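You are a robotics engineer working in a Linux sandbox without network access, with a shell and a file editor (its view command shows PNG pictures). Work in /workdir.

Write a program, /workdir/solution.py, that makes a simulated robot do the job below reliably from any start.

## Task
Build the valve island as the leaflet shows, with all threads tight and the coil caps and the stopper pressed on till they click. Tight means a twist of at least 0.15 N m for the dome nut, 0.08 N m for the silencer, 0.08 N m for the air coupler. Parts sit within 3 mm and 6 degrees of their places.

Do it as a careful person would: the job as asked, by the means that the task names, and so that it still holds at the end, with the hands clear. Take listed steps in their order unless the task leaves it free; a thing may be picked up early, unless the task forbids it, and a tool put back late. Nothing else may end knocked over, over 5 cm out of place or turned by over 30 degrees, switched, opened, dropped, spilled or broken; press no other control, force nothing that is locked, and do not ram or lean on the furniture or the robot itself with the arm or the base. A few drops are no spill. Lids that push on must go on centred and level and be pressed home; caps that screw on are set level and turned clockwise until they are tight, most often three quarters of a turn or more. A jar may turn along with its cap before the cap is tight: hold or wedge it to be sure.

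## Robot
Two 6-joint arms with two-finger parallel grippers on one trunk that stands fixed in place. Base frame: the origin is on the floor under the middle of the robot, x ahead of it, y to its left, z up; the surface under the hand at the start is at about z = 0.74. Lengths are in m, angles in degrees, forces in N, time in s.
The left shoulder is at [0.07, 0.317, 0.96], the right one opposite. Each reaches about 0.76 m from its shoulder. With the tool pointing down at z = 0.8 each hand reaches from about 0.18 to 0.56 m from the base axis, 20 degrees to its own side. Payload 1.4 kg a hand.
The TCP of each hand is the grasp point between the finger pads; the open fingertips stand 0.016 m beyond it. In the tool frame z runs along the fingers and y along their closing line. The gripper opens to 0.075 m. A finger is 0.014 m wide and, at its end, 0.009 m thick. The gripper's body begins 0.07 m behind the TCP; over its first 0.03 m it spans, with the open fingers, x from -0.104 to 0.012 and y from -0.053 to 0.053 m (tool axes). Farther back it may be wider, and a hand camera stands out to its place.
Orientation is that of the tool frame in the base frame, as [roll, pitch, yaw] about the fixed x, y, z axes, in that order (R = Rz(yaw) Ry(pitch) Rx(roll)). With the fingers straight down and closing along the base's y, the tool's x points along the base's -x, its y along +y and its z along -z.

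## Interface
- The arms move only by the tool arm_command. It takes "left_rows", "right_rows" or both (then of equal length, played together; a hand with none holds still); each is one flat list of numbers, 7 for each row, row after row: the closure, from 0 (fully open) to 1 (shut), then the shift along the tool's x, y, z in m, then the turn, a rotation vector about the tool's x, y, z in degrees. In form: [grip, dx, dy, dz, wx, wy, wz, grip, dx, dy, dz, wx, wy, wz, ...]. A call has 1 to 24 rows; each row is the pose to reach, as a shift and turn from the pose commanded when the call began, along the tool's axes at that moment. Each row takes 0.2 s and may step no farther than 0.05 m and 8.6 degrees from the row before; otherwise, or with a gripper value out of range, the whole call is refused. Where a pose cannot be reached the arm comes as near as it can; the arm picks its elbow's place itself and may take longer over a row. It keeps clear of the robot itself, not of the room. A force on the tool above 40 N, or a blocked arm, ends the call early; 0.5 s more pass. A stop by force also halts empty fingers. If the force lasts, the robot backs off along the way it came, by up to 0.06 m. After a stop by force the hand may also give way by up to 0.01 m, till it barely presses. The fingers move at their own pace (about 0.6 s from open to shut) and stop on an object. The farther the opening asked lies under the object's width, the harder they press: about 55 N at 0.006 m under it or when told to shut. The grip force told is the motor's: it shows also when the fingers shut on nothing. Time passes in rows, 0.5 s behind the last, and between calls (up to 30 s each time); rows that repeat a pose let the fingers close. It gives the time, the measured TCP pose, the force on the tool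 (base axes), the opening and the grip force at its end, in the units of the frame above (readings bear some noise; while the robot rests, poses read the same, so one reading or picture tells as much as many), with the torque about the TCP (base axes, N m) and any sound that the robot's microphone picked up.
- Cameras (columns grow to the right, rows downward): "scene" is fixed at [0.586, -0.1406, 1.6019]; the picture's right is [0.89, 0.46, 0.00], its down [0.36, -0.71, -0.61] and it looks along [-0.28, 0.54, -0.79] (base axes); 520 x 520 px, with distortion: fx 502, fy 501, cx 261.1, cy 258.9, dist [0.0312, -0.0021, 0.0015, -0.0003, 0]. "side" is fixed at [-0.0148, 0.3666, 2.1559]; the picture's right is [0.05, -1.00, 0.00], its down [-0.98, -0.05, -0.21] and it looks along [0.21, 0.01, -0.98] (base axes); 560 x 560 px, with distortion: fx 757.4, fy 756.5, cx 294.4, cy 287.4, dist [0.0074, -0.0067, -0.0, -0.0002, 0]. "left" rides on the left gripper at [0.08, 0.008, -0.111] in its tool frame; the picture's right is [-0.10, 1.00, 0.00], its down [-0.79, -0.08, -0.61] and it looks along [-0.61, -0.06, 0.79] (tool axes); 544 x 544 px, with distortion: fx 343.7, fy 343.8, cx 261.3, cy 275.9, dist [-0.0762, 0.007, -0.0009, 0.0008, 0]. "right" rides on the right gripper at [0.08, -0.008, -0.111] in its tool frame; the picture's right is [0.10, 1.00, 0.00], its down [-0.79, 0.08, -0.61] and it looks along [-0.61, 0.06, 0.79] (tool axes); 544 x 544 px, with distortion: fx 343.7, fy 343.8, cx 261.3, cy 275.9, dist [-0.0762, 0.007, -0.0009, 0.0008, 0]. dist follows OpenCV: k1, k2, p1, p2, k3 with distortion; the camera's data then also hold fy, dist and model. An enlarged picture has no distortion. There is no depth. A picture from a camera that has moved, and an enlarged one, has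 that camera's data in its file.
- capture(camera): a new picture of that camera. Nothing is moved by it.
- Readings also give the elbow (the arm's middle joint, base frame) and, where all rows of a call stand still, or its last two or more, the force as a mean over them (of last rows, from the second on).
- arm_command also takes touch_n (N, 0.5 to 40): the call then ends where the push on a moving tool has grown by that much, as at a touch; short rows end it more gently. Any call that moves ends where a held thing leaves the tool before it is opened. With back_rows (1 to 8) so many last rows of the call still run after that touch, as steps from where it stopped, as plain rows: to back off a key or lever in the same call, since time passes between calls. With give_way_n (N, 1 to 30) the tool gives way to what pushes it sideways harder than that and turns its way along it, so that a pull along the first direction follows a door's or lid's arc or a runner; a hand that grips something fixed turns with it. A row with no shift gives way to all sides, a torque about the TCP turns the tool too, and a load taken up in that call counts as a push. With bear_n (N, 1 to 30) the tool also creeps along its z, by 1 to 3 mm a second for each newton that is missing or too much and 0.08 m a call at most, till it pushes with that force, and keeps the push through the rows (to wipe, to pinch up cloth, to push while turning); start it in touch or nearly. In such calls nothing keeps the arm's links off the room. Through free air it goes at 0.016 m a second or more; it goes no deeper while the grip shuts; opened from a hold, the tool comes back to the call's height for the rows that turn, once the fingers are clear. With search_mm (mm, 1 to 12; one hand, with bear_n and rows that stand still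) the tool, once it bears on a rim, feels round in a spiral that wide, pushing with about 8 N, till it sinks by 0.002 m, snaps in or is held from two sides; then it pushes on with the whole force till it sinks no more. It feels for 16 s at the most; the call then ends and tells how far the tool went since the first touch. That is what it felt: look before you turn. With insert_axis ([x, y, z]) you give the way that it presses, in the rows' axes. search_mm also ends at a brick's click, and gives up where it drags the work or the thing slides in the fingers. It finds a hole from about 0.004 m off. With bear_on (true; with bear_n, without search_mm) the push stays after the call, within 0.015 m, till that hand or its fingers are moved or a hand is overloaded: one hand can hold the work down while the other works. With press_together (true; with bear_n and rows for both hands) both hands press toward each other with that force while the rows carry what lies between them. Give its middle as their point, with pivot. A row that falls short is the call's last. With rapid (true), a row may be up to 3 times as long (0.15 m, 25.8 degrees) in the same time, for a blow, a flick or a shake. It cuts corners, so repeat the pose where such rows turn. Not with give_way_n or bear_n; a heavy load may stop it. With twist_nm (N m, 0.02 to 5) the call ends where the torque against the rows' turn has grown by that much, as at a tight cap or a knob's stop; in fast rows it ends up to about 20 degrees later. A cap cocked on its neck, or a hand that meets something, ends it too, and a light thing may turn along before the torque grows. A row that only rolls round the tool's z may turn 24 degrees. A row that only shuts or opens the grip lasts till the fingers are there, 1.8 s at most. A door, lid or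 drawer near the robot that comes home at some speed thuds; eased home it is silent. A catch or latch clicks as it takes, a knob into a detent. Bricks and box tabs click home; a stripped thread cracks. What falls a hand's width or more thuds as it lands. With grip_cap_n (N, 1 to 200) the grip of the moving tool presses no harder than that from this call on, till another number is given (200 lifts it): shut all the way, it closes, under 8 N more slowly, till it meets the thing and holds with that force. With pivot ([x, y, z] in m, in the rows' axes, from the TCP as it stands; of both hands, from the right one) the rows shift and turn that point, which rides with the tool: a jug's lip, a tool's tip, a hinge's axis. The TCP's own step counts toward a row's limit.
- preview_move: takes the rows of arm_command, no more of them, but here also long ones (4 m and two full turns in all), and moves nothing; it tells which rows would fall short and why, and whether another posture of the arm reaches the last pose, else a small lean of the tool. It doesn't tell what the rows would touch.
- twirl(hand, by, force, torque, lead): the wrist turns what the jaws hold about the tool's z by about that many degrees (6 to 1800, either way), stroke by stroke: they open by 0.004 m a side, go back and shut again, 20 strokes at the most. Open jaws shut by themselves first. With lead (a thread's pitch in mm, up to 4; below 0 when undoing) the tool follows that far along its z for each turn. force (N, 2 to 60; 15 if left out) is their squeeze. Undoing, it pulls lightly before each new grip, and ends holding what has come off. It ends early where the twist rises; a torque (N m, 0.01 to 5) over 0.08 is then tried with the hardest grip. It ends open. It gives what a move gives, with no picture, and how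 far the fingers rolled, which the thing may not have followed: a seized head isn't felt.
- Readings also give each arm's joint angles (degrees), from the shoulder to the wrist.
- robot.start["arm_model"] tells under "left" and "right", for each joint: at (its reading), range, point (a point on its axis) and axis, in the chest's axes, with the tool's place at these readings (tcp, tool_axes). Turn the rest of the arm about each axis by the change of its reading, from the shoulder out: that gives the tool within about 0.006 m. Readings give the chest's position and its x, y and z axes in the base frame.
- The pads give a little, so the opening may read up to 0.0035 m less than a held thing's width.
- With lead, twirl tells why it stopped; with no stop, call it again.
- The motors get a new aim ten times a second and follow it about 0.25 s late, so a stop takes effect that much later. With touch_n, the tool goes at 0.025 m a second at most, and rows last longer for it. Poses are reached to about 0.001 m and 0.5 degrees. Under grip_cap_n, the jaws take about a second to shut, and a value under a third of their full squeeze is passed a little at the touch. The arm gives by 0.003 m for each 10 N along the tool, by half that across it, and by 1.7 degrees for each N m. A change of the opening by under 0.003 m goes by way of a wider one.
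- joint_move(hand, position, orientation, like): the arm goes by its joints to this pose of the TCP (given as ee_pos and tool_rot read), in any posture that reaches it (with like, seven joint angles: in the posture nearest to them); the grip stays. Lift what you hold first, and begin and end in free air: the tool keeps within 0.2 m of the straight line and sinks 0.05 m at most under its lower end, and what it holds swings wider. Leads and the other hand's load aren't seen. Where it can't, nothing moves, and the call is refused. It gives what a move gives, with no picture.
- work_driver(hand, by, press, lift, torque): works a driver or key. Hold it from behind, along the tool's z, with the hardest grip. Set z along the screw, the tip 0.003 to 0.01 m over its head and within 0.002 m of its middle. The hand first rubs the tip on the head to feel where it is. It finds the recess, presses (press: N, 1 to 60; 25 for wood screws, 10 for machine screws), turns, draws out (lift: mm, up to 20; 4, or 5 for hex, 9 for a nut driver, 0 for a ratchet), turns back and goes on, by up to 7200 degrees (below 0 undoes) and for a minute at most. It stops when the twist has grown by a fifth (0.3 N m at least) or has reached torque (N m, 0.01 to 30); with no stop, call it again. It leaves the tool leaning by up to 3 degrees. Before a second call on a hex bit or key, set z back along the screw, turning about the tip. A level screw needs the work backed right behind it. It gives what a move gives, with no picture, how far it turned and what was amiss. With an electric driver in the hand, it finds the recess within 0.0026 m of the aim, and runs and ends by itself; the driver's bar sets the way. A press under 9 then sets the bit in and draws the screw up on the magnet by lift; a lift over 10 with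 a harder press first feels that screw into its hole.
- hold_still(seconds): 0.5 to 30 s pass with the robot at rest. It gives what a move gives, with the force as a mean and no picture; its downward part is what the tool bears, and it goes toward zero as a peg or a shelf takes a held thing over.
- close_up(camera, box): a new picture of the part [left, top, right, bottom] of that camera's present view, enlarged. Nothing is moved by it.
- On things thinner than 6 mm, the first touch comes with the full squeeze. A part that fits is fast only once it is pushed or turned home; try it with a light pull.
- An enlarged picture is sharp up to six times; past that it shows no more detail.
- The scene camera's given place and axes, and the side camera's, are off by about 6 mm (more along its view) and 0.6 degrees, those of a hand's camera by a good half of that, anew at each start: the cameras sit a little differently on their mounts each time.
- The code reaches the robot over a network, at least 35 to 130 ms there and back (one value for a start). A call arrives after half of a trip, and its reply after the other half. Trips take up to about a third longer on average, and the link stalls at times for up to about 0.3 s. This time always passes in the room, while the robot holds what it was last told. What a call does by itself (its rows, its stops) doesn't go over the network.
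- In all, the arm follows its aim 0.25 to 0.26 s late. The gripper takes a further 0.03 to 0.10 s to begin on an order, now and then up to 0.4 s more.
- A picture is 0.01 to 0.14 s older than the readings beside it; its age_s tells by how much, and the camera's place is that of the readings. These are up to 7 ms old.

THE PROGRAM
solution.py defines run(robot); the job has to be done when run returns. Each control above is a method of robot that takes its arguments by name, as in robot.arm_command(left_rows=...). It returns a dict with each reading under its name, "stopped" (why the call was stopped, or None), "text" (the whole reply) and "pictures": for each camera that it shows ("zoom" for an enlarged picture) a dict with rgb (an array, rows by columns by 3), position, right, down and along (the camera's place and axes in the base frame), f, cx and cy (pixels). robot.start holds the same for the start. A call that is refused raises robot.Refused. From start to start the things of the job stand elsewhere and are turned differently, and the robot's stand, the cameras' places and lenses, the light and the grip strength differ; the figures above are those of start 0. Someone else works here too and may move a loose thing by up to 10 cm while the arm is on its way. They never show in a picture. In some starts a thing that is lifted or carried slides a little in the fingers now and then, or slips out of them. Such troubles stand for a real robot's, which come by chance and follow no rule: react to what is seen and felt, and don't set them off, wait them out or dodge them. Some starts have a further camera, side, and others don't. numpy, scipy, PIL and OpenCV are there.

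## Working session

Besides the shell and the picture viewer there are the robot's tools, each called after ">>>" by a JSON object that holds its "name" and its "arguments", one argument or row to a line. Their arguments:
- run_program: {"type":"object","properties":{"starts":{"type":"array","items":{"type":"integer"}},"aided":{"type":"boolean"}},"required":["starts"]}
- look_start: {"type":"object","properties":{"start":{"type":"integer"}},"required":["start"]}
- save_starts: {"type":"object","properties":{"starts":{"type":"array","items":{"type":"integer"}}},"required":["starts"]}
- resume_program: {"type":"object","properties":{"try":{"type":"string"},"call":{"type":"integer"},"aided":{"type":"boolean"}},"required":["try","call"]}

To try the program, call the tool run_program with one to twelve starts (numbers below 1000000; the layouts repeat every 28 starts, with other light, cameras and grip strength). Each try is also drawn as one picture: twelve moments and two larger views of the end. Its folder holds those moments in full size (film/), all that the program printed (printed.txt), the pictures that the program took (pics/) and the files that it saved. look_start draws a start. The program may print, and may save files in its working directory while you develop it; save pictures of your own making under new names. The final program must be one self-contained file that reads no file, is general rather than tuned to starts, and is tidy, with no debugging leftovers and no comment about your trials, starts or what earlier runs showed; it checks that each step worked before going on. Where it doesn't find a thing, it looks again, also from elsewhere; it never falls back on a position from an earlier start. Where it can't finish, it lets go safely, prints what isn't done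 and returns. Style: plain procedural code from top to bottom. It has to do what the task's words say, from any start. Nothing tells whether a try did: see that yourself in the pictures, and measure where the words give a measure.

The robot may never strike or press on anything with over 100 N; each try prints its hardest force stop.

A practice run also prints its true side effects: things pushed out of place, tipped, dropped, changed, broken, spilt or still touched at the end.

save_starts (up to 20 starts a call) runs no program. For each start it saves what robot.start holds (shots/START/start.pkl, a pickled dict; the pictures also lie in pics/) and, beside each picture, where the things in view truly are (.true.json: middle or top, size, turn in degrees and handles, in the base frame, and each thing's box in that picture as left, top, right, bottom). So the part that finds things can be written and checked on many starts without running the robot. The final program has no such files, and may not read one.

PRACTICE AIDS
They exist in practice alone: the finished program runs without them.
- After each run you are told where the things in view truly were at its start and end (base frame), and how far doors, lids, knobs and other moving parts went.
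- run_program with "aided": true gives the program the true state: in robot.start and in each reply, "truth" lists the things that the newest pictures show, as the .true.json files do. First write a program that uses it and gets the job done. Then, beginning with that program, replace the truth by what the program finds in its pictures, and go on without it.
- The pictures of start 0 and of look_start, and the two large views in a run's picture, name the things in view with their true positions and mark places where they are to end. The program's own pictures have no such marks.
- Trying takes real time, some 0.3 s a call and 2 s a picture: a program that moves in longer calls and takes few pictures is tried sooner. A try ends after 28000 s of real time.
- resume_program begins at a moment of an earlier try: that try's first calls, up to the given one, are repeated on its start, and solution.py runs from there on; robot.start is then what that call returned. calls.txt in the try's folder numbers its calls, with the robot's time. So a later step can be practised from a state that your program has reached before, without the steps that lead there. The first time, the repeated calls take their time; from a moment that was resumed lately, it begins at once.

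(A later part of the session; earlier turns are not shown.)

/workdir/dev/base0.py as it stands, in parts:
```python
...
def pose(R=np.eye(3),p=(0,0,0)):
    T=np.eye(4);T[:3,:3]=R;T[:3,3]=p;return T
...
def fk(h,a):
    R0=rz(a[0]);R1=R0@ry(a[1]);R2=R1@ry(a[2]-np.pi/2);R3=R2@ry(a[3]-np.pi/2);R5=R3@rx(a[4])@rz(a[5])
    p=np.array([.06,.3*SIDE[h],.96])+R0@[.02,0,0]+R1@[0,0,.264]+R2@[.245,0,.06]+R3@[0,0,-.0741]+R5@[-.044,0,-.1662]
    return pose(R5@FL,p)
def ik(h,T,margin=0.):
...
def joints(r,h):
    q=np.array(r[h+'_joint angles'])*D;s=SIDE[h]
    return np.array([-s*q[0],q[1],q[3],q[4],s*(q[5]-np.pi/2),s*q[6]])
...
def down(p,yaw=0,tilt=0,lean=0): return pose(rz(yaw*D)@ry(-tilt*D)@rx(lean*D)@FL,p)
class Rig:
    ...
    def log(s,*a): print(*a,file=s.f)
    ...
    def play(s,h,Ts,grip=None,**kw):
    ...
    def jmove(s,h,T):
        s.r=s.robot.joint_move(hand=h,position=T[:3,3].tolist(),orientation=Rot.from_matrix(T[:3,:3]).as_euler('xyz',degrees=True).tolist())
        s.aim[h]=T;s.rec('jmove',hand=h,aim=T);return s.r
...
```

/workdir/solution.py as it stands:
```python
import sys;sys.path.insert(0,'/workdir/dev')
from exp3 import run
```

```bash
cd /workdir; cat runs/007_start16/log.txt | cut -c1-900
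```

```text
-- (0.36, -0.22)
0.79 [0.3608, -0.2202, 0.7918] [-0.24, -0.13, 0.87] [-0.03, 0.02, -0.02] [ 0.01 -0.73  0.65 -0.82 -0.5  -0.41]
0.78 [0.3606, -0.221, 0.7805] [0.3, -0.05, 0.54] [-0.03, 0.02, 0.02] [ 0.11 -0.81  0.98 -0.96 -0.5  -0.41]
0.77 [0.3608, -0.2217, 0.7703] [0.05, -0.37, 1.13] [-0.01, 0.03, -0.01] [ 0.11 -0.66  1.   -1.14 -0.5  -0.41]
0.76 [0.3611, -0.2197, 0.761] [0.21, -0.18, 0.79] [-0.06, 0.04, -0.01] [ 0.11 -0.56  0.7  -1.04 -0.5  -0.41]
0.75 [0.3617, -0.2203, 0.7565] [0.06, -0.96, 8.72] [0.02, 0.0, -0.02] [ 0.11 -1.32  0.5  -0.08 -0.5  -0.41]
0.74 [0.3617, -0.2203, 0.7561] [-0.64, -1.57, 14.1] [0.05, 0.04, -0.04] [ 0.11 -2.82  0.27  1.65 -0.5  -0.41]
0.73 [0.3623, -0.2196, 0.7553] [-1.71, -2.32, 21.37] [0.04, 0.05, 0.0] [ 0.11 -4.27 -0.16  3.73 -0.5  -0.41]
0.72 [0.3624, -0.2196, 0.7549] [-2.14, -2.55, 28.55] [0.05, 0.14, -0.05] [ 0.11 -5.47 -0.91  6.28 -0.5  -0.31]
0.005 0 [0.3623, -0.2204, 0.7537] [-2.37, -1.93, 28.62] [0.07, 0.1, -0.1] [ 0.29 -5.35 -0.68  6.83 -0.5  -0.39]
0.01 0 [0.3627, -0.2203, 0.7537] [-2.57, -2.49, 28.14] [0.07, 0.09, -0.04] [ 0.47 -5.33 -0.44  7.37 -0.4  -0.57]
0 0 [0.362, -0.2202, 0.7537] [0.98, -1.6, 28.26] [0.05, 0.19, 0.02] [ 0.11 -4.77 -1.91  7.38 -0.4  -0.21]
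-0.01 0 [0.3601, -0.2202, 0.7545] [1.17, -2.59, 28.78] [0.01, 0.14, -0.07] [-0.27 -5.05 -2.01  6.05 -0.4   0.17]
0 0 [0.3624, -0.2196, 0.7545] [-2.03, -2.24, 28.94] [0.04, 0.1, -0.04] [ 0.11 -5.47 -0.91  6.18 -0.4  -0.21]
0 0.005 [0.3625, -0.2191, 0.7545] [-1.19, -3.67, 28.75] [0.07, 0.1, 0.03] [-0.58 -5.33 -1.07  6.7  -0.4   0.58]
0 0.01 [0.3606, -0.2186, 0.7532] [-1.73, -4.48, 28.97] [0.12, 0.09, 0.01] [-0.86 -5.4  -0.91  6.61 -1.3   0.96]
0 0 [0.3613, -0.2208, 0.7546] [-0.51, -2.27, 27.94] [0.04, 0.18, -0.09] [ 0.51 -5.07 -1.51  6.98 -1.2  -0.41]
0 -0.01 [0.3627, -0.222, 0.7541] [-0.12, 0.54, 28.32] [-0.06, 0.19, -0.03] [ 0.7  -4.88 -1.82  6.9   0.6  -0.9 ]
0 0 [0.3623, -0.2204, 0.7531] [-1.19, -2.16, 29.69] [-0.07, 0.16, -0.01] [-0.39 -5.17 -1.31  6.58  0.5   0.49]
0.73 [0.3623, -0.2203, 0.7536] [0.5, -1.93, 23.37] [-0.03, 0.17, -0.01] [-0.29 -3.57 -1.26  4.93  0.3   0.39]
0.74 [0.3612, -0.2201, 0.755] [1.72, -1.34, 15.79] [0.0, 0.1, 0.01] [-0.19 -2.12 -0.93  2.95  0.2   0.29]
0.75 [0.3612, -0.22, 0.7553] [1.95, -1.14, 9.75] [0.02, 0.07, 0.02] [-0.19 -0.72 -0.4   0.92  0.1   0.29]
0.76 [0.3626, -0.2202, 0.7549] [2.56, -0.62, 4.07] [-0.01, 0.01, 0.02] [-0.09  0.64  0.   -1.14  0.    0.19]
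0.77 [0.3579, -0.2199, 0.7588] [1.8, -0.16, -0.82] [0.02, -0.02, 0.05] [ 0.11  1.54  0.7  -1.94  0.   -0.01]
0.78 [0.3562, -0.2195, 0.7679] [1.04, 0.17, -0.88] [-0.01, -0.04, 0.03] [ 0.11  1.49  1.18 -2.26  0.   -0.01]
0.79 [0.3525, -0.2203, 0.7781] [1.09, 0.13, -0.85] [-0.04, -0.04, 0.0] [ 0.11  1.27  1.75 -2.22  0.   -0.01]
0.8 [0.3493, -0.2229, 0.7845] [-0.17, 0.0, -1.24] [0.02, -0.02, 0.04] [ 0.11  1.4   2.3  -2.2   0.   -0.01]
-- (0.5, -0.3)
0.79 [0.4982, -0.2977, 0.7941] [0.02, 0.14, 0.94] [-0.05, 0.06, 0.01] [ 0.3  -1.44  1.59 -1.25 -0.2  -0.8 ]
0.78 [0.4998, -0.2986, 0.7832] [0.3, -0.04, 0.58] [-0.01, 0.06, -0.03] [ 0.3  -1.44  1.48 -1.24 -0.2  -0.7 ]
0.77 [0.4999, -0.2991, 0.7737] [0.0, -0.29, 0.85] [-0.02, 0.03, -0.04] [ 0.3  -1.09  1.16 -1.07 -0.2  -0.7 ]
0.76 [0.4999, -0.2973, 0.7628] [0.46, -0.13, 0.77] [-0.01, 0.05, 0.01] [ 0.3  -0.89  1.14 -1.14 -0.2  -0.7 ]
0.75 [0.5014, -0.2988, 0.7557] [-0.3, 0.41, 2.76] [0.0, 0.03, -0.03] [ 0.2  -1.25  1.2  -0.95 -0.2  -0.7 ]
0.74 [0.5013, -0.2988, 0.7552] [-2.12, -0.16, 6.9] [-0.02, 0.03, 0.0] [ 0.2  -2.55  0.95  0.61 -0.2  -0.7 ]
0.73 [0.5006, -0.2991, 0.7544] [-4.34, -0.07, 12.6] [0.02, 0.08, 0.01] [ 0.2  -3.8   0.78  2.02 -0.2  -0.6 ]
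0.72 [0.5006, -0.2991, 0.754] [-6.66, -0.12, 18.15] [0.04, 0.08, 0.01] [ 0.2  -5.1   0.71  3.49 -0.2  -0.6 ]
0.71 [0.4987, -0.2984, 0.7532] [-9.3, -0.31, 24.57] [-0.01, 0.14, 0.0] [ 0.2  -6.33  0.42  5.21 -0.2  -0.6 ]
0.7 [0.4988, -0.2985, 0.7528] [-10.9, -0.04, 29.82] [0.01, 0.15, 0.02] [ 0.2  -7.41 -0.08  7.19 -0.2  -0.6 ]
0.005 0 [0.5003, -0.2979, 0.7527] [-11.17, -0.08, 30.0] [0.04, 0.17, -0.01] [ 0.2  -7.44 -0.    8.14 -0.2  -0.6 ]
0.01 0 [0.5006, -0.2978, 0.7527] [-11.35, -0.06, 30.04] [-0.01, 0.15, 0.01] [ 0.3  -7.58  0.31  8.77 -0.2  -0.6 ]
0 0 [0.5, -0.2977, 0.7528] [-7.6, -0.08, 29.43] [0.03, 0.23, -0.04] [ 0.3  -6.91 -1.18  8.49 -0.2  -0.6 ]
-0.01 0 [0.4997, -0.2976, 0.7514] [-7.57, -0.13, 29.45] [0.0, 0.22, -0.03] [ 0.2  -6.81 -1.43  6.75 -0.2  -0.6 ]
0 0 [0.5002, -0.2975, 0.7513] [-11.15, -0.18, 29.98] [-0.05, 0.14, -0.04] [ 0.2  -7.71  0.42  6.59 -0.2  -0.6 ]
0 0.005 [0.5005, -0.2967, 0.753] [-11.11, -0.42, 29.86] [0.0, 0.16, -0.02] [-0.15 -7.52  0.13  6.98 -0.03 -0.07]
0 0.01 [0.4998, -0.2957, 0.7517] [-11.05, -1.02, 29.91] [0.02, 0.14, 0.04] [-0.5  -7.53  0.06  7.06 -0.56  0.46]
0 0 [0.4994, -0.2991, 0.7524] [-10.58, 0.06, 29.47] [0.03, 0.16, -0.04] [ 0.4  -7.51  0.02  7.09 -0.8  -0.7 ]
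0 -0.01 [0.5005, -0.3006, 0.7518] [-10.92, 1.62, 29.76] [0.01, 0.17, -0.08] [ 0.9  -7.53 -0.04  7.06  0.46 -1.46]
0 0 [0.5006, -0.2971, 0.7526] [-10.96, 0.3, 29.89] [0.02, 0.13, 0.02] [ 0.   -7.51 -0.08  7.19  0.8  -0.3 ]
0.71 [0.5006, -0.2971, 0.7531] [-8.64, -0.27, 26.54] [0.0, 0.13, 0.01] [ 0.   -6.03 -0.18  5.81  0.8  -0.3 ]
0.72 [0.5005, -0.2978, 0.7535] [-6.51, -0.23, 22.04] [0.02, 0.14, -0.02] [ 0.   -4.7  -0.19  4.49  0.8  -0.3 ]
0.73 [0.5005, -0.2979, 0.7539] [-3.36, 0.15, 16.9] [0.0, 0.11, 0.0] [ 0.   -3.4  -0.02  2.92  0.8  -0.3 ]
0.74 [0.5004, -0.2968, 0.7541] [-1.77, 0.1, 11.91] [0.02, 0.08, 0.01] [ 0.   -2.15  0.25  1.41  0.8  -0.3 ]
0.75 [0.5005, -0.2967, 0.7546] [0.19, 0.03, 7.94] [-0.01, 0.07, -0.01] [ 0.1  -0.95  0.5  -0.05  0.7  -0.3 ]
0.76 [0.5005, -0.2972, 0.7551] [1.83, -0.11, 3.43] [0.02, 0.09, 0.01] [ 0.    0.21  0.94 -1.84  0.7  -0.3 ]
0.77 [0.5004, -0.2972, 0.7555] [1.56, -0.08, -0.42] [0.0, -0.02, 0.01] [ 0.    1.31  1.36 -3.37  0.7  -0.3 ]
0.78 [0.4948, -0.2963, 0.7631] [1.35, -0.25, -1.01] [0.01, -0.06, -0.01] [ 0.    1.36  1.88 -2.74  0.7  -0.3 ]
0.79 [0.492, -0.2972, 0.7697] [1.17, 0.03, -0.93] [-0.02, -0.02, 0.02] [ 0.1   1.36  2.49 -2.75  0.7  -0.3 ]
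0.8 [0.4891, -0.2964, 0.7788] [0.38, -0.21, -1.14] [0.0, -0.02, 0.04] [ 0.1   1.2   3.18 -2.89  0.7  -0.3 ]
-- (0.33, -0.33)
0.79 [0.3304, -0.3308, 0.7894] [0.34, 0.25, 0.83] [0.0, 0.01, -0.01] [-0.38 -0.43  0.52 -0.69  0.5  -0.02]
0.78 [0.3278, -0.3311, 0.7795] [0.12, 0.23, 1.0] [0.01, 0.02, -0.04] [-0.38 -0.58  0.79 -0.92  0.5  -0.02]
0.77 [0.3309, -0.3301, 0.7705] [0.03, 0.19, 0.71] [0.0, 0.03, 0.02] [-0.38 -0.6   0.46 -0.66  0.5  -0.02]
0.76 [0.3307, -0.3306, 0.7609] [0.18, 0.26, 0.74] [0.0, 0.02, -0.03] [-0.38 -0.7   0.42 -0.52  0.5  -0.02]
0.75 [0.3303, -0.3299, 0.7506] [0.34, -0.05, 1.37] [-0.01, 0.02, -0.01] [-0.28 -0.56  0.48 -0.61  0.5  -0.02]
0.74 [0.3291, -0.3308, 0.7419] [-0.62, 0.28, 5.55] [0.21, -0.05, 0.01] [-0.28 -0.69  0.33 -0.04  0.5  -0.02]
0.73 [0.329, -0.3308, 0.7414] [-3.1, 0.32, 16.25] [0.51, -0.08, 0.08] [-0.28 -2.68  0.18  2.19  0.4  -0.02]
0.72 [0.3295, -0.33, 0.7416] [-5.23, 1.47, 29.8] [0.92, -0.12, 0.13] [-0.28 -4.41 -0.37  4.98  0.4  -0.02]
0.005 0 [0.3297, -0.3303, 0.7418] [-5.63, 1.01, 30.62] [0.95, -0.22, 0.12] [-0.24 -4.51 -0.07  5.58  0.4  -0.06]
0.01 0 [0.3292, -0.3304, 0.7405] [-6.54, 1.31, 30.13] [0.93, -0.29, 0.15] [-0.2  -4.51  0.14  6.27  0.4  -0.1 ]
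0 0 [0.3289, -0.3305, 0.7402] [-2.8, 1.54, 29.71] [0.96, -0.11, 0.11] [-0.28 -3.91 -1.27  6.28  0.3  -0.02]
-0.01 0 [0.3293, -0.3307, 0.7409] [-2.53, 1.54, 29.93] [0.93, -0.04, 0.13] [-0.36 -4.04 -1.54  4.48  0.3   0.06]
0 0 [0.3296, -0.3309, 0.741] [-5.43, 1.16, 30.95] [0.91, -0.06, 0.12] [-0.28 -4.41 -0.37  4.88  0.3  -0.02]
0 0.005 [0.3296, -0.3289, 0.7407] [-5.13, 0.23, 30.36] [0.99, -0.1, 0.19] [-0.58 -4.44 -0.31  4.95 -0.4   0.48]
0 0.01 [0.3295, -0.328, 0.7421] [-3.95, -0.55, 28.81] [0.92, -0.09, 0.12] [-0.68 -4.38 -0.22  4.9  -1.6   0.68]
0 0 [0.3296, -0.3297, 0.7417] [-5.25, 2.51, 31.11] [0.99, -0.16, 0.08] [ 0.42 -4.31 -0.47  5.08 -0.9  -0.72]
0 -0.01 [0.3289, -0.3321, 0.7397] [-4.02, 4.36, 30.33] [0.89, -0.13, 0.06] [ 0.83 -4.39 -0.53  5.21  1.5  -1.13]
0 0 [0.3294, -0.3299, 0.7407] [-3.98, 1.37, 28.97] [0.88, -0.07, 0.12] [-0.38 -4.31 -0.47  5.18  0.7   0.28]
0.73 [0.3295, -0.3299, 0.7412] [-2.32, 1.36, 21.01] [0.65, -0.03, 0.08] [-0.38 -2.28 -0.42  2.99  0.7   0.28]
0.74 [0.329, -0.3295, 0.7415] [0.14, 1.54, 9.52] [0.29, 0.0, -0.03] [-0.48 -0.39 -0.17  0.66  0.7   0.28]
0.75 [0.3287, -0.3292, 0.742] [1.72, 0.37, -0.04] [0.02, 0.0, 0.02] [-0.38  1.44  0.18 -1.51  0.7   0.28]
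0.76 [0.3254, -0.3285, 0.7576] [1.1, -0.03, -0.92] [0.03, -0.02, 0.01] [-0.38  0.    0.62 -0.12  0.7   0.28]
0.77 [0.3237, -0.3304, 0.7681] [-0.13, 0.28, -1.13] [0.02, -0.04, -0.02] [-0.48 -0.    0.86  0.24  0.7   0.28]
0.78 [0.3233, -0.3305, 0.777] [0.1, 0.07, -1.33] [0.02, -0.02, 0.02] [-0.38  0.12  0.79  0.08  0.7   0.28]
0.79 [0.3247, -0.3309, 0.7873] [-0.41, -0.06, -1.06] [-0.03, -0.05, -0.03] [-0.48  0.27  0.52  0.31  0.7   0.28]
0.8 [0.3251, -0.3298, 0.796] [-0.29, 0.02, -0.87] [0.01, -0.02, 0.02] [-0.48  0.14  0.64  0.22  0.7   0.28]
stopped stopped in row 6 (right hand): the force on the tool changed by as much as was asked; the commanded pose now lies on the row's line, as far along as the tool got
clock: 118.6
left_ee_pos: [0.3017, 0.4136, 0.961]
left_tool_rot: [179.3, -0.3, 179.6]
left_ft_force: [-0.2, 0.4, 0.2]
left_moment: [0.02, -0.01, 0.0]
left_gripper_width: 0.0749
left_gripper_force: 0.0
left_joint angles: [-21.3, 7.8, 0.0, 100.4, 71.7, 90.7, -21.7]
left_elbow: [0.1123, 0.3191, 1.2219]
right_ee_pos: [0.3618, -0.2217, 0.7561]
right_tool_rot: [179.1, 0.6, -179.9]
right_ft_force: [0.6, 0.6, 1.3]
right_moment: [-0.01, 0.0, 0.02]
right_gripper_width: 0.0
right_gripper_force: 38.4
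right_joint angles: [12.6, 35.5, 0.0, 113.2, 30.4, 89.3, 12.4]
right_elbow: [0.2288, -0.2637, 1.1767]
right joints allow a turn about the tool's z of: [110.0, -130.0]
chest position: [0.0001, 0.0003, 0.9593]
chest axes: [[1.0, 0.0, 0.0], [0.0, 1.0, 0.0], [0.0, 0.0, 1.0]]
stopped in row 6 (right hand): the force on the tool changed by as much as was asked; the commanded pose now lies on the row's line, as far along as the tool got
clock: 121.2
left_ee_pos: [0.3017, 0.4136, 0.961]
left_tool_rot: [179.3, -0.3, 179.6]
left_ft_force: [0.4, -0.3, 0.0]
left_mean force: [0.06, 0.08, 0.03]
left_moment: [-0.02, 0.02, -0.01]
left_gripper_width: 0.0749
left_gripper_force: 0.1
left_joint angles: [-21.3, 7.8, 0.0, 100.4, 71.7, 90.7, -21.7]
left_elbow: [0.1123, 0.3191, 1.2219]
right_ee_pos: [0.3623, -0.2216, 0.7543]
right_tool_rot: [179.1, 0.5, -179.9]
right_ft_force: [-0.9, -0.5, 11.7]
right_mean force: [-1.06, -0.63, 7.72]
right_moment: [-0.08, 0.05, 0.0]
right_gripper_width: 0.0
right_gripper_force: 38.5
right_joint angles: [12.6, 35.6, 0.0, 113.2, 30.4, 89.3, 12.4]
right_elbow: [0.2298, -0.2638, 1.1764]
right joints allow a turn about the tool's z of: [110.0, -130.0]
chest position: [0.0, 0.0004, 0.9593]
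chest axes: [[1.0, 0.0, 0.0002], [0.0, 1.0, -0.0001], [-0.0002, 0.0001, 1.0]]
clock: 122.4
left_ee_pos: [0.3017, 0.4136, 0.961]
left_tool_rot: [179.3, -0.3, 179.6]
left_ft_force: [0.8, -0.4, 0.0]
left_mean force: [0.06, 0.01, 0.26]
left_moment: [0.01, 0.03, -0.01]
left_gripper_width: 0.0749
left_gripper_force: 0.1
left_joint angles: [-21.3, 7.8, 0.0, 100.4, 71.7, 90.7, -21.7]
left_elbow: [0.1123, 0.3191, 1.2219]
right_ee_pos: [0.3623, -0.2216, 0.7543]
right_tool_rot: [179.2, 0.5, -179.9]
right_ft_force: [-1.5, -0.5, 11.7]
right_mean force: [-1.91, -0.86, 11.75]
right_moment: [-0.07, 0.04, 0.0]
right_gripper_width: 0.0
right_gripper_force: 38.2
right_joint angles: [12.6, 35.7, 0.0, 113.2, 30.4, 89.3, 12.4]
right_elbow: [0.2298, -0.2638, 1.1764]
right joints allow a turn about the tool's z of: [110.0, -130.0]
chest position: [0.0, 0.0004, 0.9593]
chest axes: [[1.0, 0.0, 0.0002], [0.0, 1.0, -0.0001], [-0.0002, 0.0001, 1.0]]
joint 0 [2.51, 3.01, 3.21, 3.41, 3.21, 2.51, 2.41, 1.51, 1.41, 1.01, 0.51, 0.21, -0.19]
joint 1 [1.72, 2.32, 3.22, 3.62, 3.62, 3.62, 3.52, 3.52, 3.52, 3.22, 2.82, 2.22, 1.82]
joint 2 [0.23, 0.83, 0.93, 1.23, 1.23, 1.23, 1.23, 0.33, 0.33, 0.23, 0.03, -0.57, -0.87]
joint 3 [3.85, 4.45, 4.55, 4.65, 4.75, 4.65, 4.45, 4.55, 3.65, 2.95, 2.75, 1.75, 0.95]
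joint 4 [2.0, 2.2, 2.7, 2.8, 2.8, 2.7, 2.6, 2.6, 2.1, 1.7, 1.3, 1.1, 0.5]
joint 5 [2.29, 2.89, 3.09, 3.39, 3.39, 3.39, 3.09, 2.99, 2.59, 2.19, 1.79, 1.39, 1.09]
```

```bash
cd /workdir; cat > dev/exp4.py <<'E'
from base0 import *
def run(robot):
    g=Rig(robot);h='right';np.set_printoptions(precision=2,suppress=True,linewidth=150,floatmode='fixed',sign=' ')
    T=down((.40,-.22,.84),20,5);g.jmove(h,T);a=ik(h,T)
    def go(ds,tag='',**k):
        g.play(h,[fk(h,a+np.array(d)*D*np.ones(6)) for d in ds],**k);g.log(tag,'%6.2f'%np.mean(ds[-1]),(joints(g.r,h)-a)/D-ds[-1])
    def still():
        g.r=robot.hold_still(seconds=.5);g.log('  still',(joints(g.r,h)-ik(h,g.aim[h],-1))/D)
    go([-2,-3]);go([-1.5,0],'step')
    for k in range(4):still()
    for d in np.arange(.1,1.55,.1):go([d],'up  ')
    for d in np.arange(1.3,-3.1,-.2):go([d],'down')
    for k in range(2):still()
    go([-1.5,0,1.5,3]);go([1.5,0],'step')
    for k in range(2):still()
    for rep in range(3):
        go([-1.5,-3]);go(list(np.linspace(-3,0,16)),'slow+');go([1.5,3]);go(list(np.linspace(3,0,16)),'slow-')
    for rep in range(2):
      for s in(1,-1):
        go([-1.5*s,-3*s]);go([-1.5*s,0]+[(-1)**k*1.4*(1-k/16) for k in range(17)],'dither%+d'%s)
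        go([-1.5*s,-3*s]);go([-1.5*s,0]+[(-1)**(k//2)*1.4*(1-k/20) for k in range(21)],'dither slow%+d'%s)
E
sed -i 's/exp3/exp4/' solution.py
```

```text
(no output)
```

>>> {"name": "run_program", "arguments": {
  "starts": [16]
}}

```text
start 16: the program crashed; ended at 78 s after 64 calls; force stops 0; side effects: none; picture: runs/008_start16/film.png
truly, at the start (base frame, m): valve manifold middle [0.355, 0.35, 0.776], turned -90.0 degrees; valve gasket middle [0.486, 0.623, 0.741], turned 66.0 degrees; air valve middle [0.372, 0.737, 0.764], turned 96.0 degrees; solenoid coil middle [0.432, 0.143, 0.753], turned 166.0 degrees; valve gasket middle [0.62, 0.537, 0.741], turned 98.0 degrees; air valve middle [0.265, 0.523, 0.764], turned 28.0 degrees; solenoid coil middle [0.36, 0.156, 0.753], turned 72.0 degrees; valve gasket middle [0.495, 0.473, 0.741], turned 156.0 degrees; air valve middle [0.462, 0.546, 0.764], turned 110.0 degrees; solenoid coil middle [0.258, 0.307, 0.753], turned -86.0 degrees; clamp bar middle [0.608, 0.226, 0.744], turned 85.0 degrees; coil cap middle [0.282, -0.078, 0.747], turned -63.0 degrees; coil cap middle [0.365, 0.076, 0.747], turned 25.0 degrees; coil cap middle [0.487, 0.055, 0.747], turned 128.0 degrees; dome nut middle [0.638, 0.25, 0.746], turned 151.0 degrees; dome nut middle [0.426, 0.347, 0.746], turned 58.0 degrees
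truly, at the end (base frame, m): valve manifold middle [0.355, 0.35, 0.776], turned -90.0 degrees; valve gasket middle [0.486, 0.623, 0.741], turned 66.0 degrees; air valve middle [0.372, 0.737, 0.764], turned 96.0 degrees; solenoid coil middle [0.432, 0.143, 0.753], turned 166.0 degrees; valve gasket middle [0.62, 0.537, 0.741], turned 98.0 degrees; air valve middle [0.265, 0.523, 0.764], turned 28.0 degrees; solenoid coil middle [0.36, 0.156, 0.753], turned 72.0 degrees; valve gasket middle [0.495, 0.473, 0.741], turned 156.0 degrees; air valve middle [0.462, 0.546, 0.764], turned 110.0 degrees; solenoid coil middle [0.258, 0.307, 0.753], turned -86.0 degrees; clamp bar middle [0.608, 0.226, 0.744], turned 85.0 degrees; coil cap middle [0.282, -0.078, 0.747], turned -63.0 degrees; coil cap middle [0.365, 0.076, 0.747], turned 25.0 degrees; coil cap middle [0.487, 0.055, 0.747], turned 128.0 degrees; dome nut middle [0.638, 0.25, 0.746], turned 151.0 degrees; dome nut middle [0.426, 0.347, 0.746], turned 58.0 degrees
Traceback (most recent call last):
  File "/workdir/dev/exp4.py", line 20, in run
    go([-1.5*s,-3*s]);go([-1.5*s,0]+[(-1)**k*1.4*(1-k/16) for k in range(17)],'dither%+d'%s)
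                      ~~^^^^^^^^^^^^^^^^^^^^^^^^^^^^^^^^^^^^^^^^^^^^^^^^^^^^^^^^^^^^^^^^^^^^
  File "/workdir/dev/exp4.py", line 6, in go
    g.play(h,[fk(h,a+np.array(d)*D*np.ones(6)) for d in ds],**k);g.log(tag,'%6.2f'%np.mean(ds[-1]),(joints(g.r,h)-a)/D-ds[-1])
    ~~~~~~^^^^^^^^^^^^^^^^^^^^^^^^^^^^^^^^^^^^^^^^^^^^^^^^^^^^^^
  File "/workdir/dev/base0.py", line 46, in play
    s.r=s.robot.arm_command(**{h+'_rows':[float(x) for x in rows]},**kw)
        ~~~~~~~~~~~~~~~~~~~^^^^^^^^^^^^^^^^^^^^^^^^^^^^^^^^^^^^^^^^^^^^^
Refused: row 4 steps farther than a row can; nothing moved
```

```bash
cd /workdir; cat runs/008_start16/log.txt | grep -v '^ *-\?3.00'
```

```text
step   0.00 [-0.06 -0.80 -1.07 -0.56 -0.94 -0.81]
  still [-0.06 -0.70 -0.97 -0.36 -0.84 -0.51]
  still [-0.06 -0.70 -0.97 -0.36 -0.84 -0.51]
  still [-0.06 -0.70 -0.97 -0.36 -0.84 -0.51]
  still [-0.06 -0.70 -0.97 -0.36 -0.84 -0.51]
up     0.10 [-0.16 -0.80 -0.87 -0.46 -0.54 -0.31]
up     0.20 [-0.16 -0.90 -0.47 -0.56 -0.64 -0.41]
up     0.30 [-0.26 -1.00 -0.57 -0.66 -0.74 -0.31]
up     0.40 [-0.36 -0.90 -0.57 -0.46 -0.64 -0.31]
up     0.50 [-0.36 -0.80 -0.67 -0.36 -0.74 -0.31]
up     0.60 [-0.36 -0.90 -0.67 -0.46 -0.84 -0.41]
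up     0.70 [-0.36 -1.00 -0.77 -0.56 -0.64 -0.41]
up     0.80 [-0.46 -0.80 -0.67 -0.46 -0.54 -0.41]
up     0.90 [-0.56 -0.90 -0.67 -0.56 -0.54 -0.51]
up     1.00 [-0.46 -1.00 -0.27 -0.66 -0.64 -0.51]
up     1.10 [-0.36 -1.10 -0.27 -0.76 -0.74 -0.61]
up     1.20 [-0.46 -1.00 -0.37 -0.56 -0.44 -0.51]
up     1.30 [-0.46 -1.00 -0.47 -0.66 -0.54 -0.51]
up     1.40 [-0.36 -1.10 -0.37 -0.76 -0.64 -0.51]
up     1.50 [-0.46 -0.70 -0.47 -0.26 -0.64 -0.31]
down   1.30 [-0.16 -0.50  0.73 -0.46 -0.34 -0.11]
down   1.10 [ 0.04 -0.20  0.83 -0.36 -0.24 -0.01]
down   0.90 [ 0.14 -0.10  1.03 -0.16 -0.14  0.19]
down   0.70 [ 0.24  0.10  0.83  0.04  0.16  0.39]
down   0.50 [ 0.14  0.40 -1.77  0.74  0.26  0.19]
down   0.30 [-0.16  0.60 -1.17  0.64  0.46  0.39]
down   0.10 [-0.16  0.80 -0.97  0.74  0.56  0.59]
down  -0.10 [-0.36  1.00 -0.87  1.04  0.76  0.79]
down  -0.30 [-0.46  1.10 -0.77  1.14  0.86  0.99]
down  -0.50 [-0.26  1.30 -0.57  1.34  0.76  1.09]
down  -0.70 [-0.36  1.50 -0.47  1.54  0.76  0.99]
down  -0.90 [-0.26  1.70 -0.67  1.44  0.76  1.09]
down  -1.10 [-0.26  1.90 -0.97  1.64  0.86  1.09]
down  -1.30 [-0.36  2.10 -0.87  1.84  0.96  1.19]
down  -1.50 [-0.16  1.90 -0.67  1.84  0.86  1.29]
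down  -1.70 [-0.26  2.10 -0.77  1.84  0.76  1.19]
down  -1.90 [-0.16  2.20 -0.77  1.84  0.76  0.99]
down  -2.10 [-0.36  2.00 -0.57  1.54  0.86  1.19]
down  -2.30 [-0.16  2.20 -0.77  1.74  0.76  0.99]
down  -2.50 [-0.16  2.20 -0.77  1.94  0.76  1.19]
down  -2.70 [-0.16  2.30 -1.17  1.94  0.66  0.99]
down  -2.90 [-0.26  2.20 -0.97  2.04  0.66  1.09]
  still [-0.26  2.00 -0.97  1.84  0.66  0.99]
  still [-0.26  2.00 -1.07  1.84  0.66  0.99]
step   0.00 [-0.36  1.90 -1.07  2.04  0.86  1.29]
  still [-0.36  1.90 -1.07  2.04  0.86  0.99]
  still [-0.36  1.80 -1.07  2.04  0.86  0.99]
slow+   0.00 [-1.06 -0.70 -2.07  0.34 -0.64  0.19]
slow-   0.00 [-0.36  1.90 -0.67  1.64  0.66  1.29]
slow+   0.00 [-1.06 -0.90 -1.77  0.34 -0.44  0.19]
slow-   0.00 [-0.46  1.70 -0.37  1.64  0.96  1.49]
slow+   0.00 [-1.06 -0.50 -2.37  0.44 -0.54 -0.01]
slow-   0.00 [-0.26  1.80 -0.77  1.84  0.66  1.19]
```

```bash
cd /workdir; cat > /tmp/a.py <<'E'
import sys;sys.path.insert(0,'/workdir/dev')
from base0 import *
np.set_printoptions(precision=1,suppress=True,linewidth=150,floatmode='fixed',sign=' ')
for run,lo,hi in(('008_start16',0,30),('008_start16',40,60),('007_start16',0,14),('007_start16',24,36),('007_start16',82,94)):
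    L=[json.loads(l) for l in open('runs/'+run+'/data.jsonl')];print(run);t=0;pa=None
    for k,d in enumerate(L):
        A=np.array(d['aim']);T=fk('right',joints(d,'right'))
        if lo<=k<hi:print(k,'%.1f'%(d['clock']-t),'step',(A[:3,3]-(pa if pa is not None else A)[:3,3])*1e3,'err',(T[:3,3]-A[:3,3])*1e3,Rot.from_matrix(T[:3,:3]@A[:3,:3].T).as_rotvec(degrees=True),np.array(d['right_ft_force']))
        t=d['clock'];pa=A
E
python3 /tmp/a.py; sed -n 20,32p runs/008_start16/calls.txt | cut -c1-250
```

```text
008_start16
0 1.2 step [ 0.0  0.0  0.0] err [-10.5  -5.0  -6.8] [-1.2  3.6 -3.9] [ 3.3  0.6 -0.4]
1 1.0 step [ 40.2 -17.5  30.2] err [ -8.3   2.5 -10.2] [ 0.1  2.6  1.1] [-1.0 -0.7 -0.3]
2 0.9 step [-40.2  17.5 -30.2] err [ 10.7   0.0   8.5] [-0.2 -2.6 -1.0] [ 0.2 -0.1 -0.3]
3 5.0 step [-1.4  0.5 -0.9] err [ 9.2 -0.2  7.7] [ 0.0 -2.2 -0.5] [-0.1 -0.2  0.5]
4 0.8 step [-1.4  0.5 -0.9] err [ 7.5 -0.8  6.7] [-0.1 -2.0 -0.6] [ 1.0  0.2  0.5]
5 0.7 step [-1.4  0.5 -0.9] err [ 8.9 -1.4  7.6] [-0.2 -2.3 -0.6] [ 0.0  0.2  1.5]
6 0.8 step [-1.4  0.5 -0.9] err [ 8.0 -2.0  7.0] [-0.1 -2.0 -0.7] [-0.8 -0.6  0.5]
7 0.8 step [-1.4  0.5 -0.9] err [ 8.1 -2.2  6.8] [-0.3 -1.9 -0.7] [ 0.1 -0.4  1.2]
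8 0.7 step [-1.4  0.5 -0.9] err [ 8.8 -2.2  7.3] [-0.3 -2.2 -0.8] [-0.1 -0.3  0.1]
9 0.8 step [-1.4  0.5 -0.8] err [ 9.8 -1.4  8.1] [-0.0 -2.4 -0.8] [-0.1  0.2  0.7]
10 0.7 step [-1.4  0.5 -0.8] err [ 8.5 -2.0  6.6] [-0.0 -2.0 -0.9] [ 0.0  0.0  0.6]
11 0.8 step [-1.4  0.5 -0.8] err [ 9.3 -2.3  7.1] [ 0.0 -2.2 -1.1] [ 0.1 -0.3  1.2]
12 0.8 step [-1.4  0.5 -0.8] err [ 7.4 -2.4  6.2] [-0.1 -2.0 -1.0] [ 0.6  0.1  0.4]
13 0.7 step [-1.4  0.5 -0.8] err [ 8.0 -1.9  6.7] [-0.2 -2.2 -1.0] [ 1.3 -0.5  0.8]
14 0.9 step [-1.4  0.4 -0.8] err [ 7.5 -1.8  6.5] [ 0.1 -2.0 -1.0] [ 0.3  0.2  1.2]
15 0.8 step [-1.4  0.4 -0.8] err [ 8.6 -1.8  6.7] [ 0.0 -2.2 -1.0] [-0.7 -0.4  0.3]
16 0.9 step [-1.4  0.4 -0.8] err [ 8.6 -1.4  6.8] [-0.0 -2.3 -0.9] [ 0.2 -1.3  1.2]
17 0.8 step [-1.4  0.4 -0.8] err [ 6.5 -2.7  5.2] [-0.2 -1.5 -0.8] [-1.6 -0.1  0.4]
18 1.7 step [ 2.9 -0.9  1.6] err [-1.0 -2.2  0.1] [-0.3 -0.3 -0.3] [ 0.3  0.3  0.7]
19 1.6 step [ 2.9 -0.9  1.6] err [-3.0 -1.3 -1.8] [-0.3  0.2  0.0] [-2.6  0.2  0.1]
20 0.7 step [ 2.8 -0.9  1.6] err [-5.4 -1.2 -2.9] [-0.3  0.7  0.3] [-0.7 -1.0  0.4]
21 0.9 step [ 2.8 -0.9  1.7] err [-5.8  0.1 -3.3] [-0.1  1.0  0.6] [-1.1 -1.8 -0.3]
22 1.9 step [ 2.8 -0.9  1.7] err [ 6.4  3.1  4.2] [ 0.4 -0.6  0.3] [-1.7 -1.0  1.1]
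23 1.7 step [ 2.8 -1.0  1.7] err [ 3.1  0.8  1.0] [ 0.4  0.2  0.3] [ 0.3  0.6  0.7]
24 1.5 step [ 2.8 -1.0  1.8] err [ 1.1  0.5 -0.9] [ 0.4  0.7  0.5] [-0.8  0.3  0.0]
25 1.6 step [ 2.8 -1.0  1.8] err [-0.9 -0.9 -2.3] [ 0.4  1.3  0.5] [-1.3  0.3 -1.4]
26 0.9 step [ 2.8 -1.0  1.8] err [-2.0 -1.6 -3.2] [ 0.4  1.6  0.6] [-1.0 -0.5 -0.6]
27 0.8 step [ 2.8 -1.1  1.9] err [-4.6 -1.3 -5.0] [ 0.2  2.2  0.9] [ 0.3  1.0  0.1]
28 0.7 step [ 2.8 -1.1  1.9] err [-6.3 -2.3 -6.5] [ 0.1  2.6  0.7] [ 0.6  0.3 -1.2]
29 0.9 step [ 2.7 -1.1  1.9] err [-5.2 -1.5 -7.1] [ 0.1  2.5  0.9] [ 1.1  0.3 -0.5]
008_start16
40 3.5 step [-82.0  29.7 -52.7] err [13.0 -3.6  9.6] [-0.2 -2.3 -0.9] [ 0.3 -0.5  0.5]
41 0.9 step [ 43.0 -12.8  23.6] err [-5.7 -2.1 -6.1] [ 0.1  3.0  1.0] [-0.3 -1.2 -0.7]
42 3.2 step [ 40.2 -17.5  30.2] err [-3.3 -0.5 -7.8] [ 0.2  2.7  1.1] [ 0.3  0.4 -0.2]
43 3.7 step [-40.2  17.5 -30.2] err [14.1 -5.5 11.9] [-0.1 -2.5 -0.9] [ 0.3 -0.2  0.7]
44 1.0 step [-43.0  12.8 -23.6] err [10.8 -5.5  7.4] [-0.5 -2.0 -0.9] [ 0.8  0.3  1.1]
45 3.8 step [ 43.0 -12.8  23.6] err [-6.3 -2.8 -7.7] [-0.1  2.9  1.0] [ 0.6  0.1 -1.1]
46 0.9 step [ 40.2 -17.5  30.2] err [-4.0 -1.9 -6.4] [ 0.2  2.7  1.1] [-0.6 -0.5 -0.3]
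47 3.8 step [-40.2  17.5 -30.2] err [12.6 -5.3 12.0] [ 0.1 -2.4 -0.9] [ 0.2 -0.7  0.7]
48 1.0 step [-43.0  12.8 -23.6] err [14.1 -3.3  9.9] [-0.2 -2.3 -0.9] [-0.7  0.2  0.2]
49 3.7 step [ 43.0 -12.8  23.6] err [-7.7 -3.0 -7.6] [ 0.2  3.1  1.1] [-0.1  0.2 -1.6]
50 1.2 step [ 40.2 -17.5  30.2] err [-3.5 -1.8 -7.4] [ 0.0  2.6  1.0] [-0.3 -0.2 -0.8]
51 3.8 step [-40.2  17.5 -30.2] err [14.9 -4.9 11.9] [ 0.0 -2.5 -1.1] [-0.3 -0.2  0.3]
52 0.9 step [-43.0  12.8 -23.6] err [12.4 -5.6  8.2] [-0.5 -2.0 -1.0] [ 0.0 -0.7  1.0]
53 3.8 step [ 43.0 -12.8  23.6] err [-6.5 -2.2 -6.7] [-0.1  2.9  1.0] [ 0.7  0.6 -1.5]
54 1.0 step [ 40.2 -17.5  30.2] err [-5.3 -0.9 -7.0] [ 0.2  2.8  1.1] [ 0.3  0.3 -0.8]
007_start16
0 2.0 step [ 0.0  0.0  0.0] err [-4.5 -1.9 -2.0] [-0.9  1.5 -1.6] [ 3.0  0.4  0.2]
1 2.7 step [   0.0    0.0 -100.0] err [-0.1 -1.2  1.5] [-0.4 -0.6 -0.3] [ 1.3 -0.3  1.4]
2 1.9 step [  0.0   0.0 -10.0] err [ 1.4 -0.8  1.3] [-0.3 -1.0 -0.4] [-0.2 -1.2  1.9]
3 1.2 step [  0.0   0.0 -10.0] err [-0.1 -0.6  0.8] [-0.3 -0.9 -0.3] [ 0.3  0.1 -0.3]
4 1.1 step [  0.0   0.0 -10.0] err [ 0.0 -0.6 -0.1] [-0.3 -0.9 -0.3] [ 0.3 -0.8  0.9]
5 1.2 step [  0.0   0.0 -10.0] err [ 1.4 -0.3  0.3] [-0.3 -1.0 -0.3] [ 0.3 -1.0  1.3]
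6 1.2 step [  0.0   0.0 -10.0] err [ 1.6 -0.2  5.4] [-0.3 -1.0 -0.3] [ 0.8 -1.3  9.6]
7 1.1 step [  0.0   0.0 -10.0] err [ 1.7 -0.2 14.8] [-0.3 -1.0 -0.3] [-0.3 -1.8 14.7]
8 1.2 step [  0.0   0.0 -10.0] err [ 1.9 -0.1 24.7] [-0.3 -0.8 -0.3] [-2.2 -1.9 22.1]
9 1.2 step [  0.0   0.0 -10.0] err [ 1.8 -0.2 34.4] [-0.5 -0.2 -0.2] [-2.0 -2.4 29.7]
10 1.1 step [ 5.0  0.0  0.0] err [-2.7 -0.2 34.2] [-0.7  0.7 -0.1] [-2.1 -2.2 29.8]
11 1.2 step [ 5.0  0.0  0.0] err [-7.1  0.3 34.5] [-0.8  1.5 -0.1] [-2.4 -1.9 28.5]
12 1.1 step [-10.0   0.0   0.0] err [  1.9   0.0  34.1] [-0.5  0.6 -0.1] [ 0.2 -1.4 28.4]
13 1.2 step [-10.0   0.0   0.0] err [ 9.7 -0.5 33.7] [-0.2 -1.1 -0.1] [ 0.1 -2.7 29.5]
007_start16
24 1.2 step [  0.0   0.0  10.0] err [ -2.3   0.1 -11.0] [-0.1  0.3  0.1] [ 1.7  0.1 -0.6]
25 1.1 step [  0.0   0.0  10.0] err [ -3.8  -0.3 -12.2] [-0.1  0.4  0.1] [ 0.9  0.3 -0.7]
26 1.3 step [  0.0   0.0  10.0] err [ -6.8  -1.0 -12.6] [-0.2  0.8  0.1] [ 1.0 -0.9 -0.8]
27 1.2 step [  0.0   0.0  10.0] err [-10.6  -1.9 -14.8] [-0.3  1.5  0.1] [-0.4 -0.6 -1.0]
28 1.6 step [140.0 -80.0 100.0] err [ 1.0  2.4 -1.1] [ 0.1 -2.5 -1.0] [-2.4  0.0 -0.1]
29 1.7 step [   0.0    0.0 -100.0] err [-2.2  2.3  0.9] [ 0.0 -0.7 -0.5] [ 0.4  0.2  0.7]
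30 1.2 step [  0.0   0.0 -10.0] err [-0.6  2.3  4.3] [ 0.0 -1.1 -0.5] [ 0.1 -0.2  0.5]
31 1.2 step [  0.0   0.0 -10.0] err [ 0.2  2.3  4.8] [-0.0 -1.2 -0.4] [ 0.8 -0.6  0.0]
32 1.1 step [  0.0   0.0 -10.0] err [ 0.5  2.3  3.6] [-0.0 -1.0 -0.4] [ 0.0 -0.1  1.5]
33 1.2 step [  0.0   0.0 -10.0] err [ 0.4  2.3  2.4] [-0.0 -0.9 -0.4] [ 0.1  0.0  0.7]
34 1.2 step [  0.0   0.0 -10.0] err [ 0.4  1.5  4.8] [-0.0 -1.0 -0.5] [ 0.2  0.3  3.3]
35 1.1 step [  0.0   0.0 -10.0] err [  0.4   1.5  14.8] [-0.0 -1.0 -0.5] [-2.5 -0.9  7.8]
007_start16
82 1.1 step [  0.0   0.0  10.0] err [-0.5  0.2 -7.6] [ 0.7  0.1 -0.1] [ 1.9  0.4 -0.6]
83 2.3 step [  0.0   0.0  10.0] err [-4.3  0.0 -2.0] [ 0.7  0.5 -0.1] [ 0.1  0.8 -0.9]
84 1.1 step [  0.0   0.0  10.0] err [-7.7 -0.5 -2.5] [ 0.7  1.1 -0.2] [-0.1  0.2 -1.3]
85 1.2 step [  0.0   0.0  10.0] err [-6.7 -0.1 -3.1] [ 0.7  1.0 -0.1] [-0.9 -0.1 -0.8]
86 1.2 step [  0.0   0.0  10.0] err [-6.0 -0.5 -3.0] [ 0.7  1.1 -0.2] [ 0.3  0.4 -1.5]
87 1.1 step [  0.0   0.0  10.0] err [-6.0 -0.5 -2.9] [ 0.7  1.0 -0.2] [-0.4  0.2 -0.9]
88 2.8 step [ 30.0 110.0 -10.0] err [-1.5 -2.0  6.6] [ 0.8 -0.8  0.4] [-2.5 -0.3  0.8]
89 2.8 step [  2.6  -0.6 -34.1] err [ 0.0  0.0  0.0] [ 0.0  0.0  0.0] [ 0.6  0.6  1.3]
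90 2.6 step [ 0.0  0.0  0.0] err [-0.3 -0.1 -0.5] [-0.0  0.1  0.0] [-0.9 -0.5 11.7]
91 1.2 step [ 0.0  0.0  0.0] err [-0.7 -0.2 -1.0] [-0.0  0.2  0.0] [-1.5 -0.5 11.7]
92 1.0 step [ -2.6   0.6 144.1] err [ 20.1   2.9  10.1] [ 1.9 -5.7  0.3] [-1.5 -0.9  0.5]
93 0.7 step [-4.6 15.6  0.0] err [ 4.4 -0.5  9.2] [ 1.0 -1.7  0.1] [ 1.3  0.6  0.4]
20 17.4 s arm_command
21 18.3 s arm_command
22 19.1 s arm_command
23 20.8 s arm_command
24 22.4 s arm_command
25 23.1 s arm_command
26 24.0 s arm_command
27 25.9 s arm_command
28 27.6 s arm_command
29 29.1 s arm_command
30 30.7 s arm_command
31 31.6 s arm_command
32 32.4 s arm_command
```

```bash
cd /workdir; cat > dev/exp4.py <<'E'
from base0 import *
def run(robot):
    g=Rig(robot);h='right';np.set_printoptions(precision=1,suppress=True,linewidth=150,floatmode='fixed',sign=' ')
    T=down((.40,-.22,.86),20,5);g.jmove(h,T);g.play(h,[T]*2)
    def go(ds,tag=None,**k):
        t=g.r['clock'];p=fk(h,joints(g.r,h))[:3,3]
        g.play(h,[pose(p=np.array(d)*1e-3)@T for d in ds],**k);q=fk(h,joints(g.r,h))[:3,3]
        extra=g.r['clock']-t-.2*len(ds)-.55
        if tag or extra>.45:g.log(tag,'extra %.1f'%extra,'moved',(q-p)*1e3,'err',(q-g.aim[h][:3,3])*1e3,g.r['text'].split('clock')[0])
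    for u in np.array([[0,0,1],[1,0,0]]):
      for s in (1.5,2.5,4,7,11,16,24,35):
        go([u*20,u*40]);go([u*20,u*0,u*0],'  load');go([u*s],'rev %s %g'%(u,s))
    u=np.array([0,0,1])
    for s in (2.5,4,7):
        go([u*20,u*40]);go([u*20,u*0,u*0],'  load');go([-u*s],'fwd %g'%s)
    for name,k in(('rapid',dict(rapid=True)),('touch',dict(touch_n=30)),('twist',dict(twist_nm=4))):
        go([u*20,u*40]);go([u*20,u*0,u*0],'  load');go([u*7],name,**k)
    go([u*20,u*40]);go([u*20,u*0,u*0],'  load');go([u*7]*3,'hold3')
    go([u*20,u*40]);go([u*20,u*0,u*0],'  load');go([u*20,u*40,u*20,u*7],'loop')
    go([u*20,u*40]);go([u*20,u*0,u*0],'  load');go([u*20,u*40,u*20,u*0],'loop0')
    g.jmove(h,pose(p=u*.04)@T);go([u*20,u*0,u*0],'  load after jmove')
E
```

```text
(no output)
```

>>> {"name": "run_program", "arguments": {
  "starts": [16]
}}

```text
start 16: the program ran to its end; ended at 93 s after 79 calls; force stops 0; side effects: none; picture: runs/009_start16/film.png
truly, at the start (base frame, m): valve manifold middle [0.355, 0.35, 0.776], turned -90.0 degrees; valve gasket middle [0.486, 0.623, 0.741], turned 66.0 degrees; air valve middle [0.372, 0.737, 0.764], turned 96.0 degrees; solenoid coil middle [0.432, 0.143, 0.753], turned 166.0 degrees; valve gasket middle [0.62, 0.537, 0.741], turned 98.0 degrees; air valve middle [0.265, 0.523, 0.764], turned 28.0 degrees; solenoid coil middle [0.36, 0.156, 0.753], turned 72.0 degrees; valve gasket middle [0.495, 0.473, 0.741], turned 156.0 degrees; air valve middle [0.462, 0.546, 0.764], turned 110.0 degrees; solenoid coil middle [0.258, 0.307, 0.753], turned -86.0 degrees; clamp bar middle [0.608, 0.226, 0.744], turned 85.0 degrees; coil cap middle [0.282, -0.078, 0.747], turned -63.0 degrees; coil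 cap middle [0.365, 0.076, 0.747], turned 25.0 degrees; coil cap middle [0.487, 0.055, 0.747], turned 128.0 degrees; dome nut middle [0.638, 0.25, 0.746], turned 151.0 degrees; dome nut middle [0.426, 0.347, 0.746], turned 58.0 degrees
truly, at the end (base frame, m): valve manifold middle [0.355, 0.35, 0.776], turned -90.0 degrees; valve gasket middle [0.486, 0.623, 0.741], turned 66.0 degrees; air valve middle [0.372, 0.737, 0.764], turned 96.0 degrees; solenoid coil middle [0.432, 0.143, 0.753], turned 166.0 degrees; valve gasket middle [0.62, 0.537, 0.741], turned 98.0 degrees; air valve middle [0.265, 0.523, 0.764], turned 28.0 degrees; solenoid coil middle [0.36, 0.156, 0.753], turned 72.0 degrees; valve gasket middle [0.495, 0.473, 0.741], turned 156.0 degrees; air valve middle [0.462, 0.546, 0.764], turned 110.0 degrees; solenoid coil middle [0.258, 0.307, 0.753], turned -86.0 degrees; clamp bar middle [0.608, 0.226, 0.744], turned 85.0 degrees; coil cap middle [0.282, -0.078, 0.747], turned -63.0 degrees; coil cap middle [0.365, 0.076, 0.747], turned 25.0 degrees; coil cap middle [0.487, 0.055, 0.747], turned 128.0 degrees; dome nut middle [0.638, 0.25, 0.746], turned 151.0 degrees; dome nut middle [0.426, 0.347, 0.746], turned 58.0 degrees
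```

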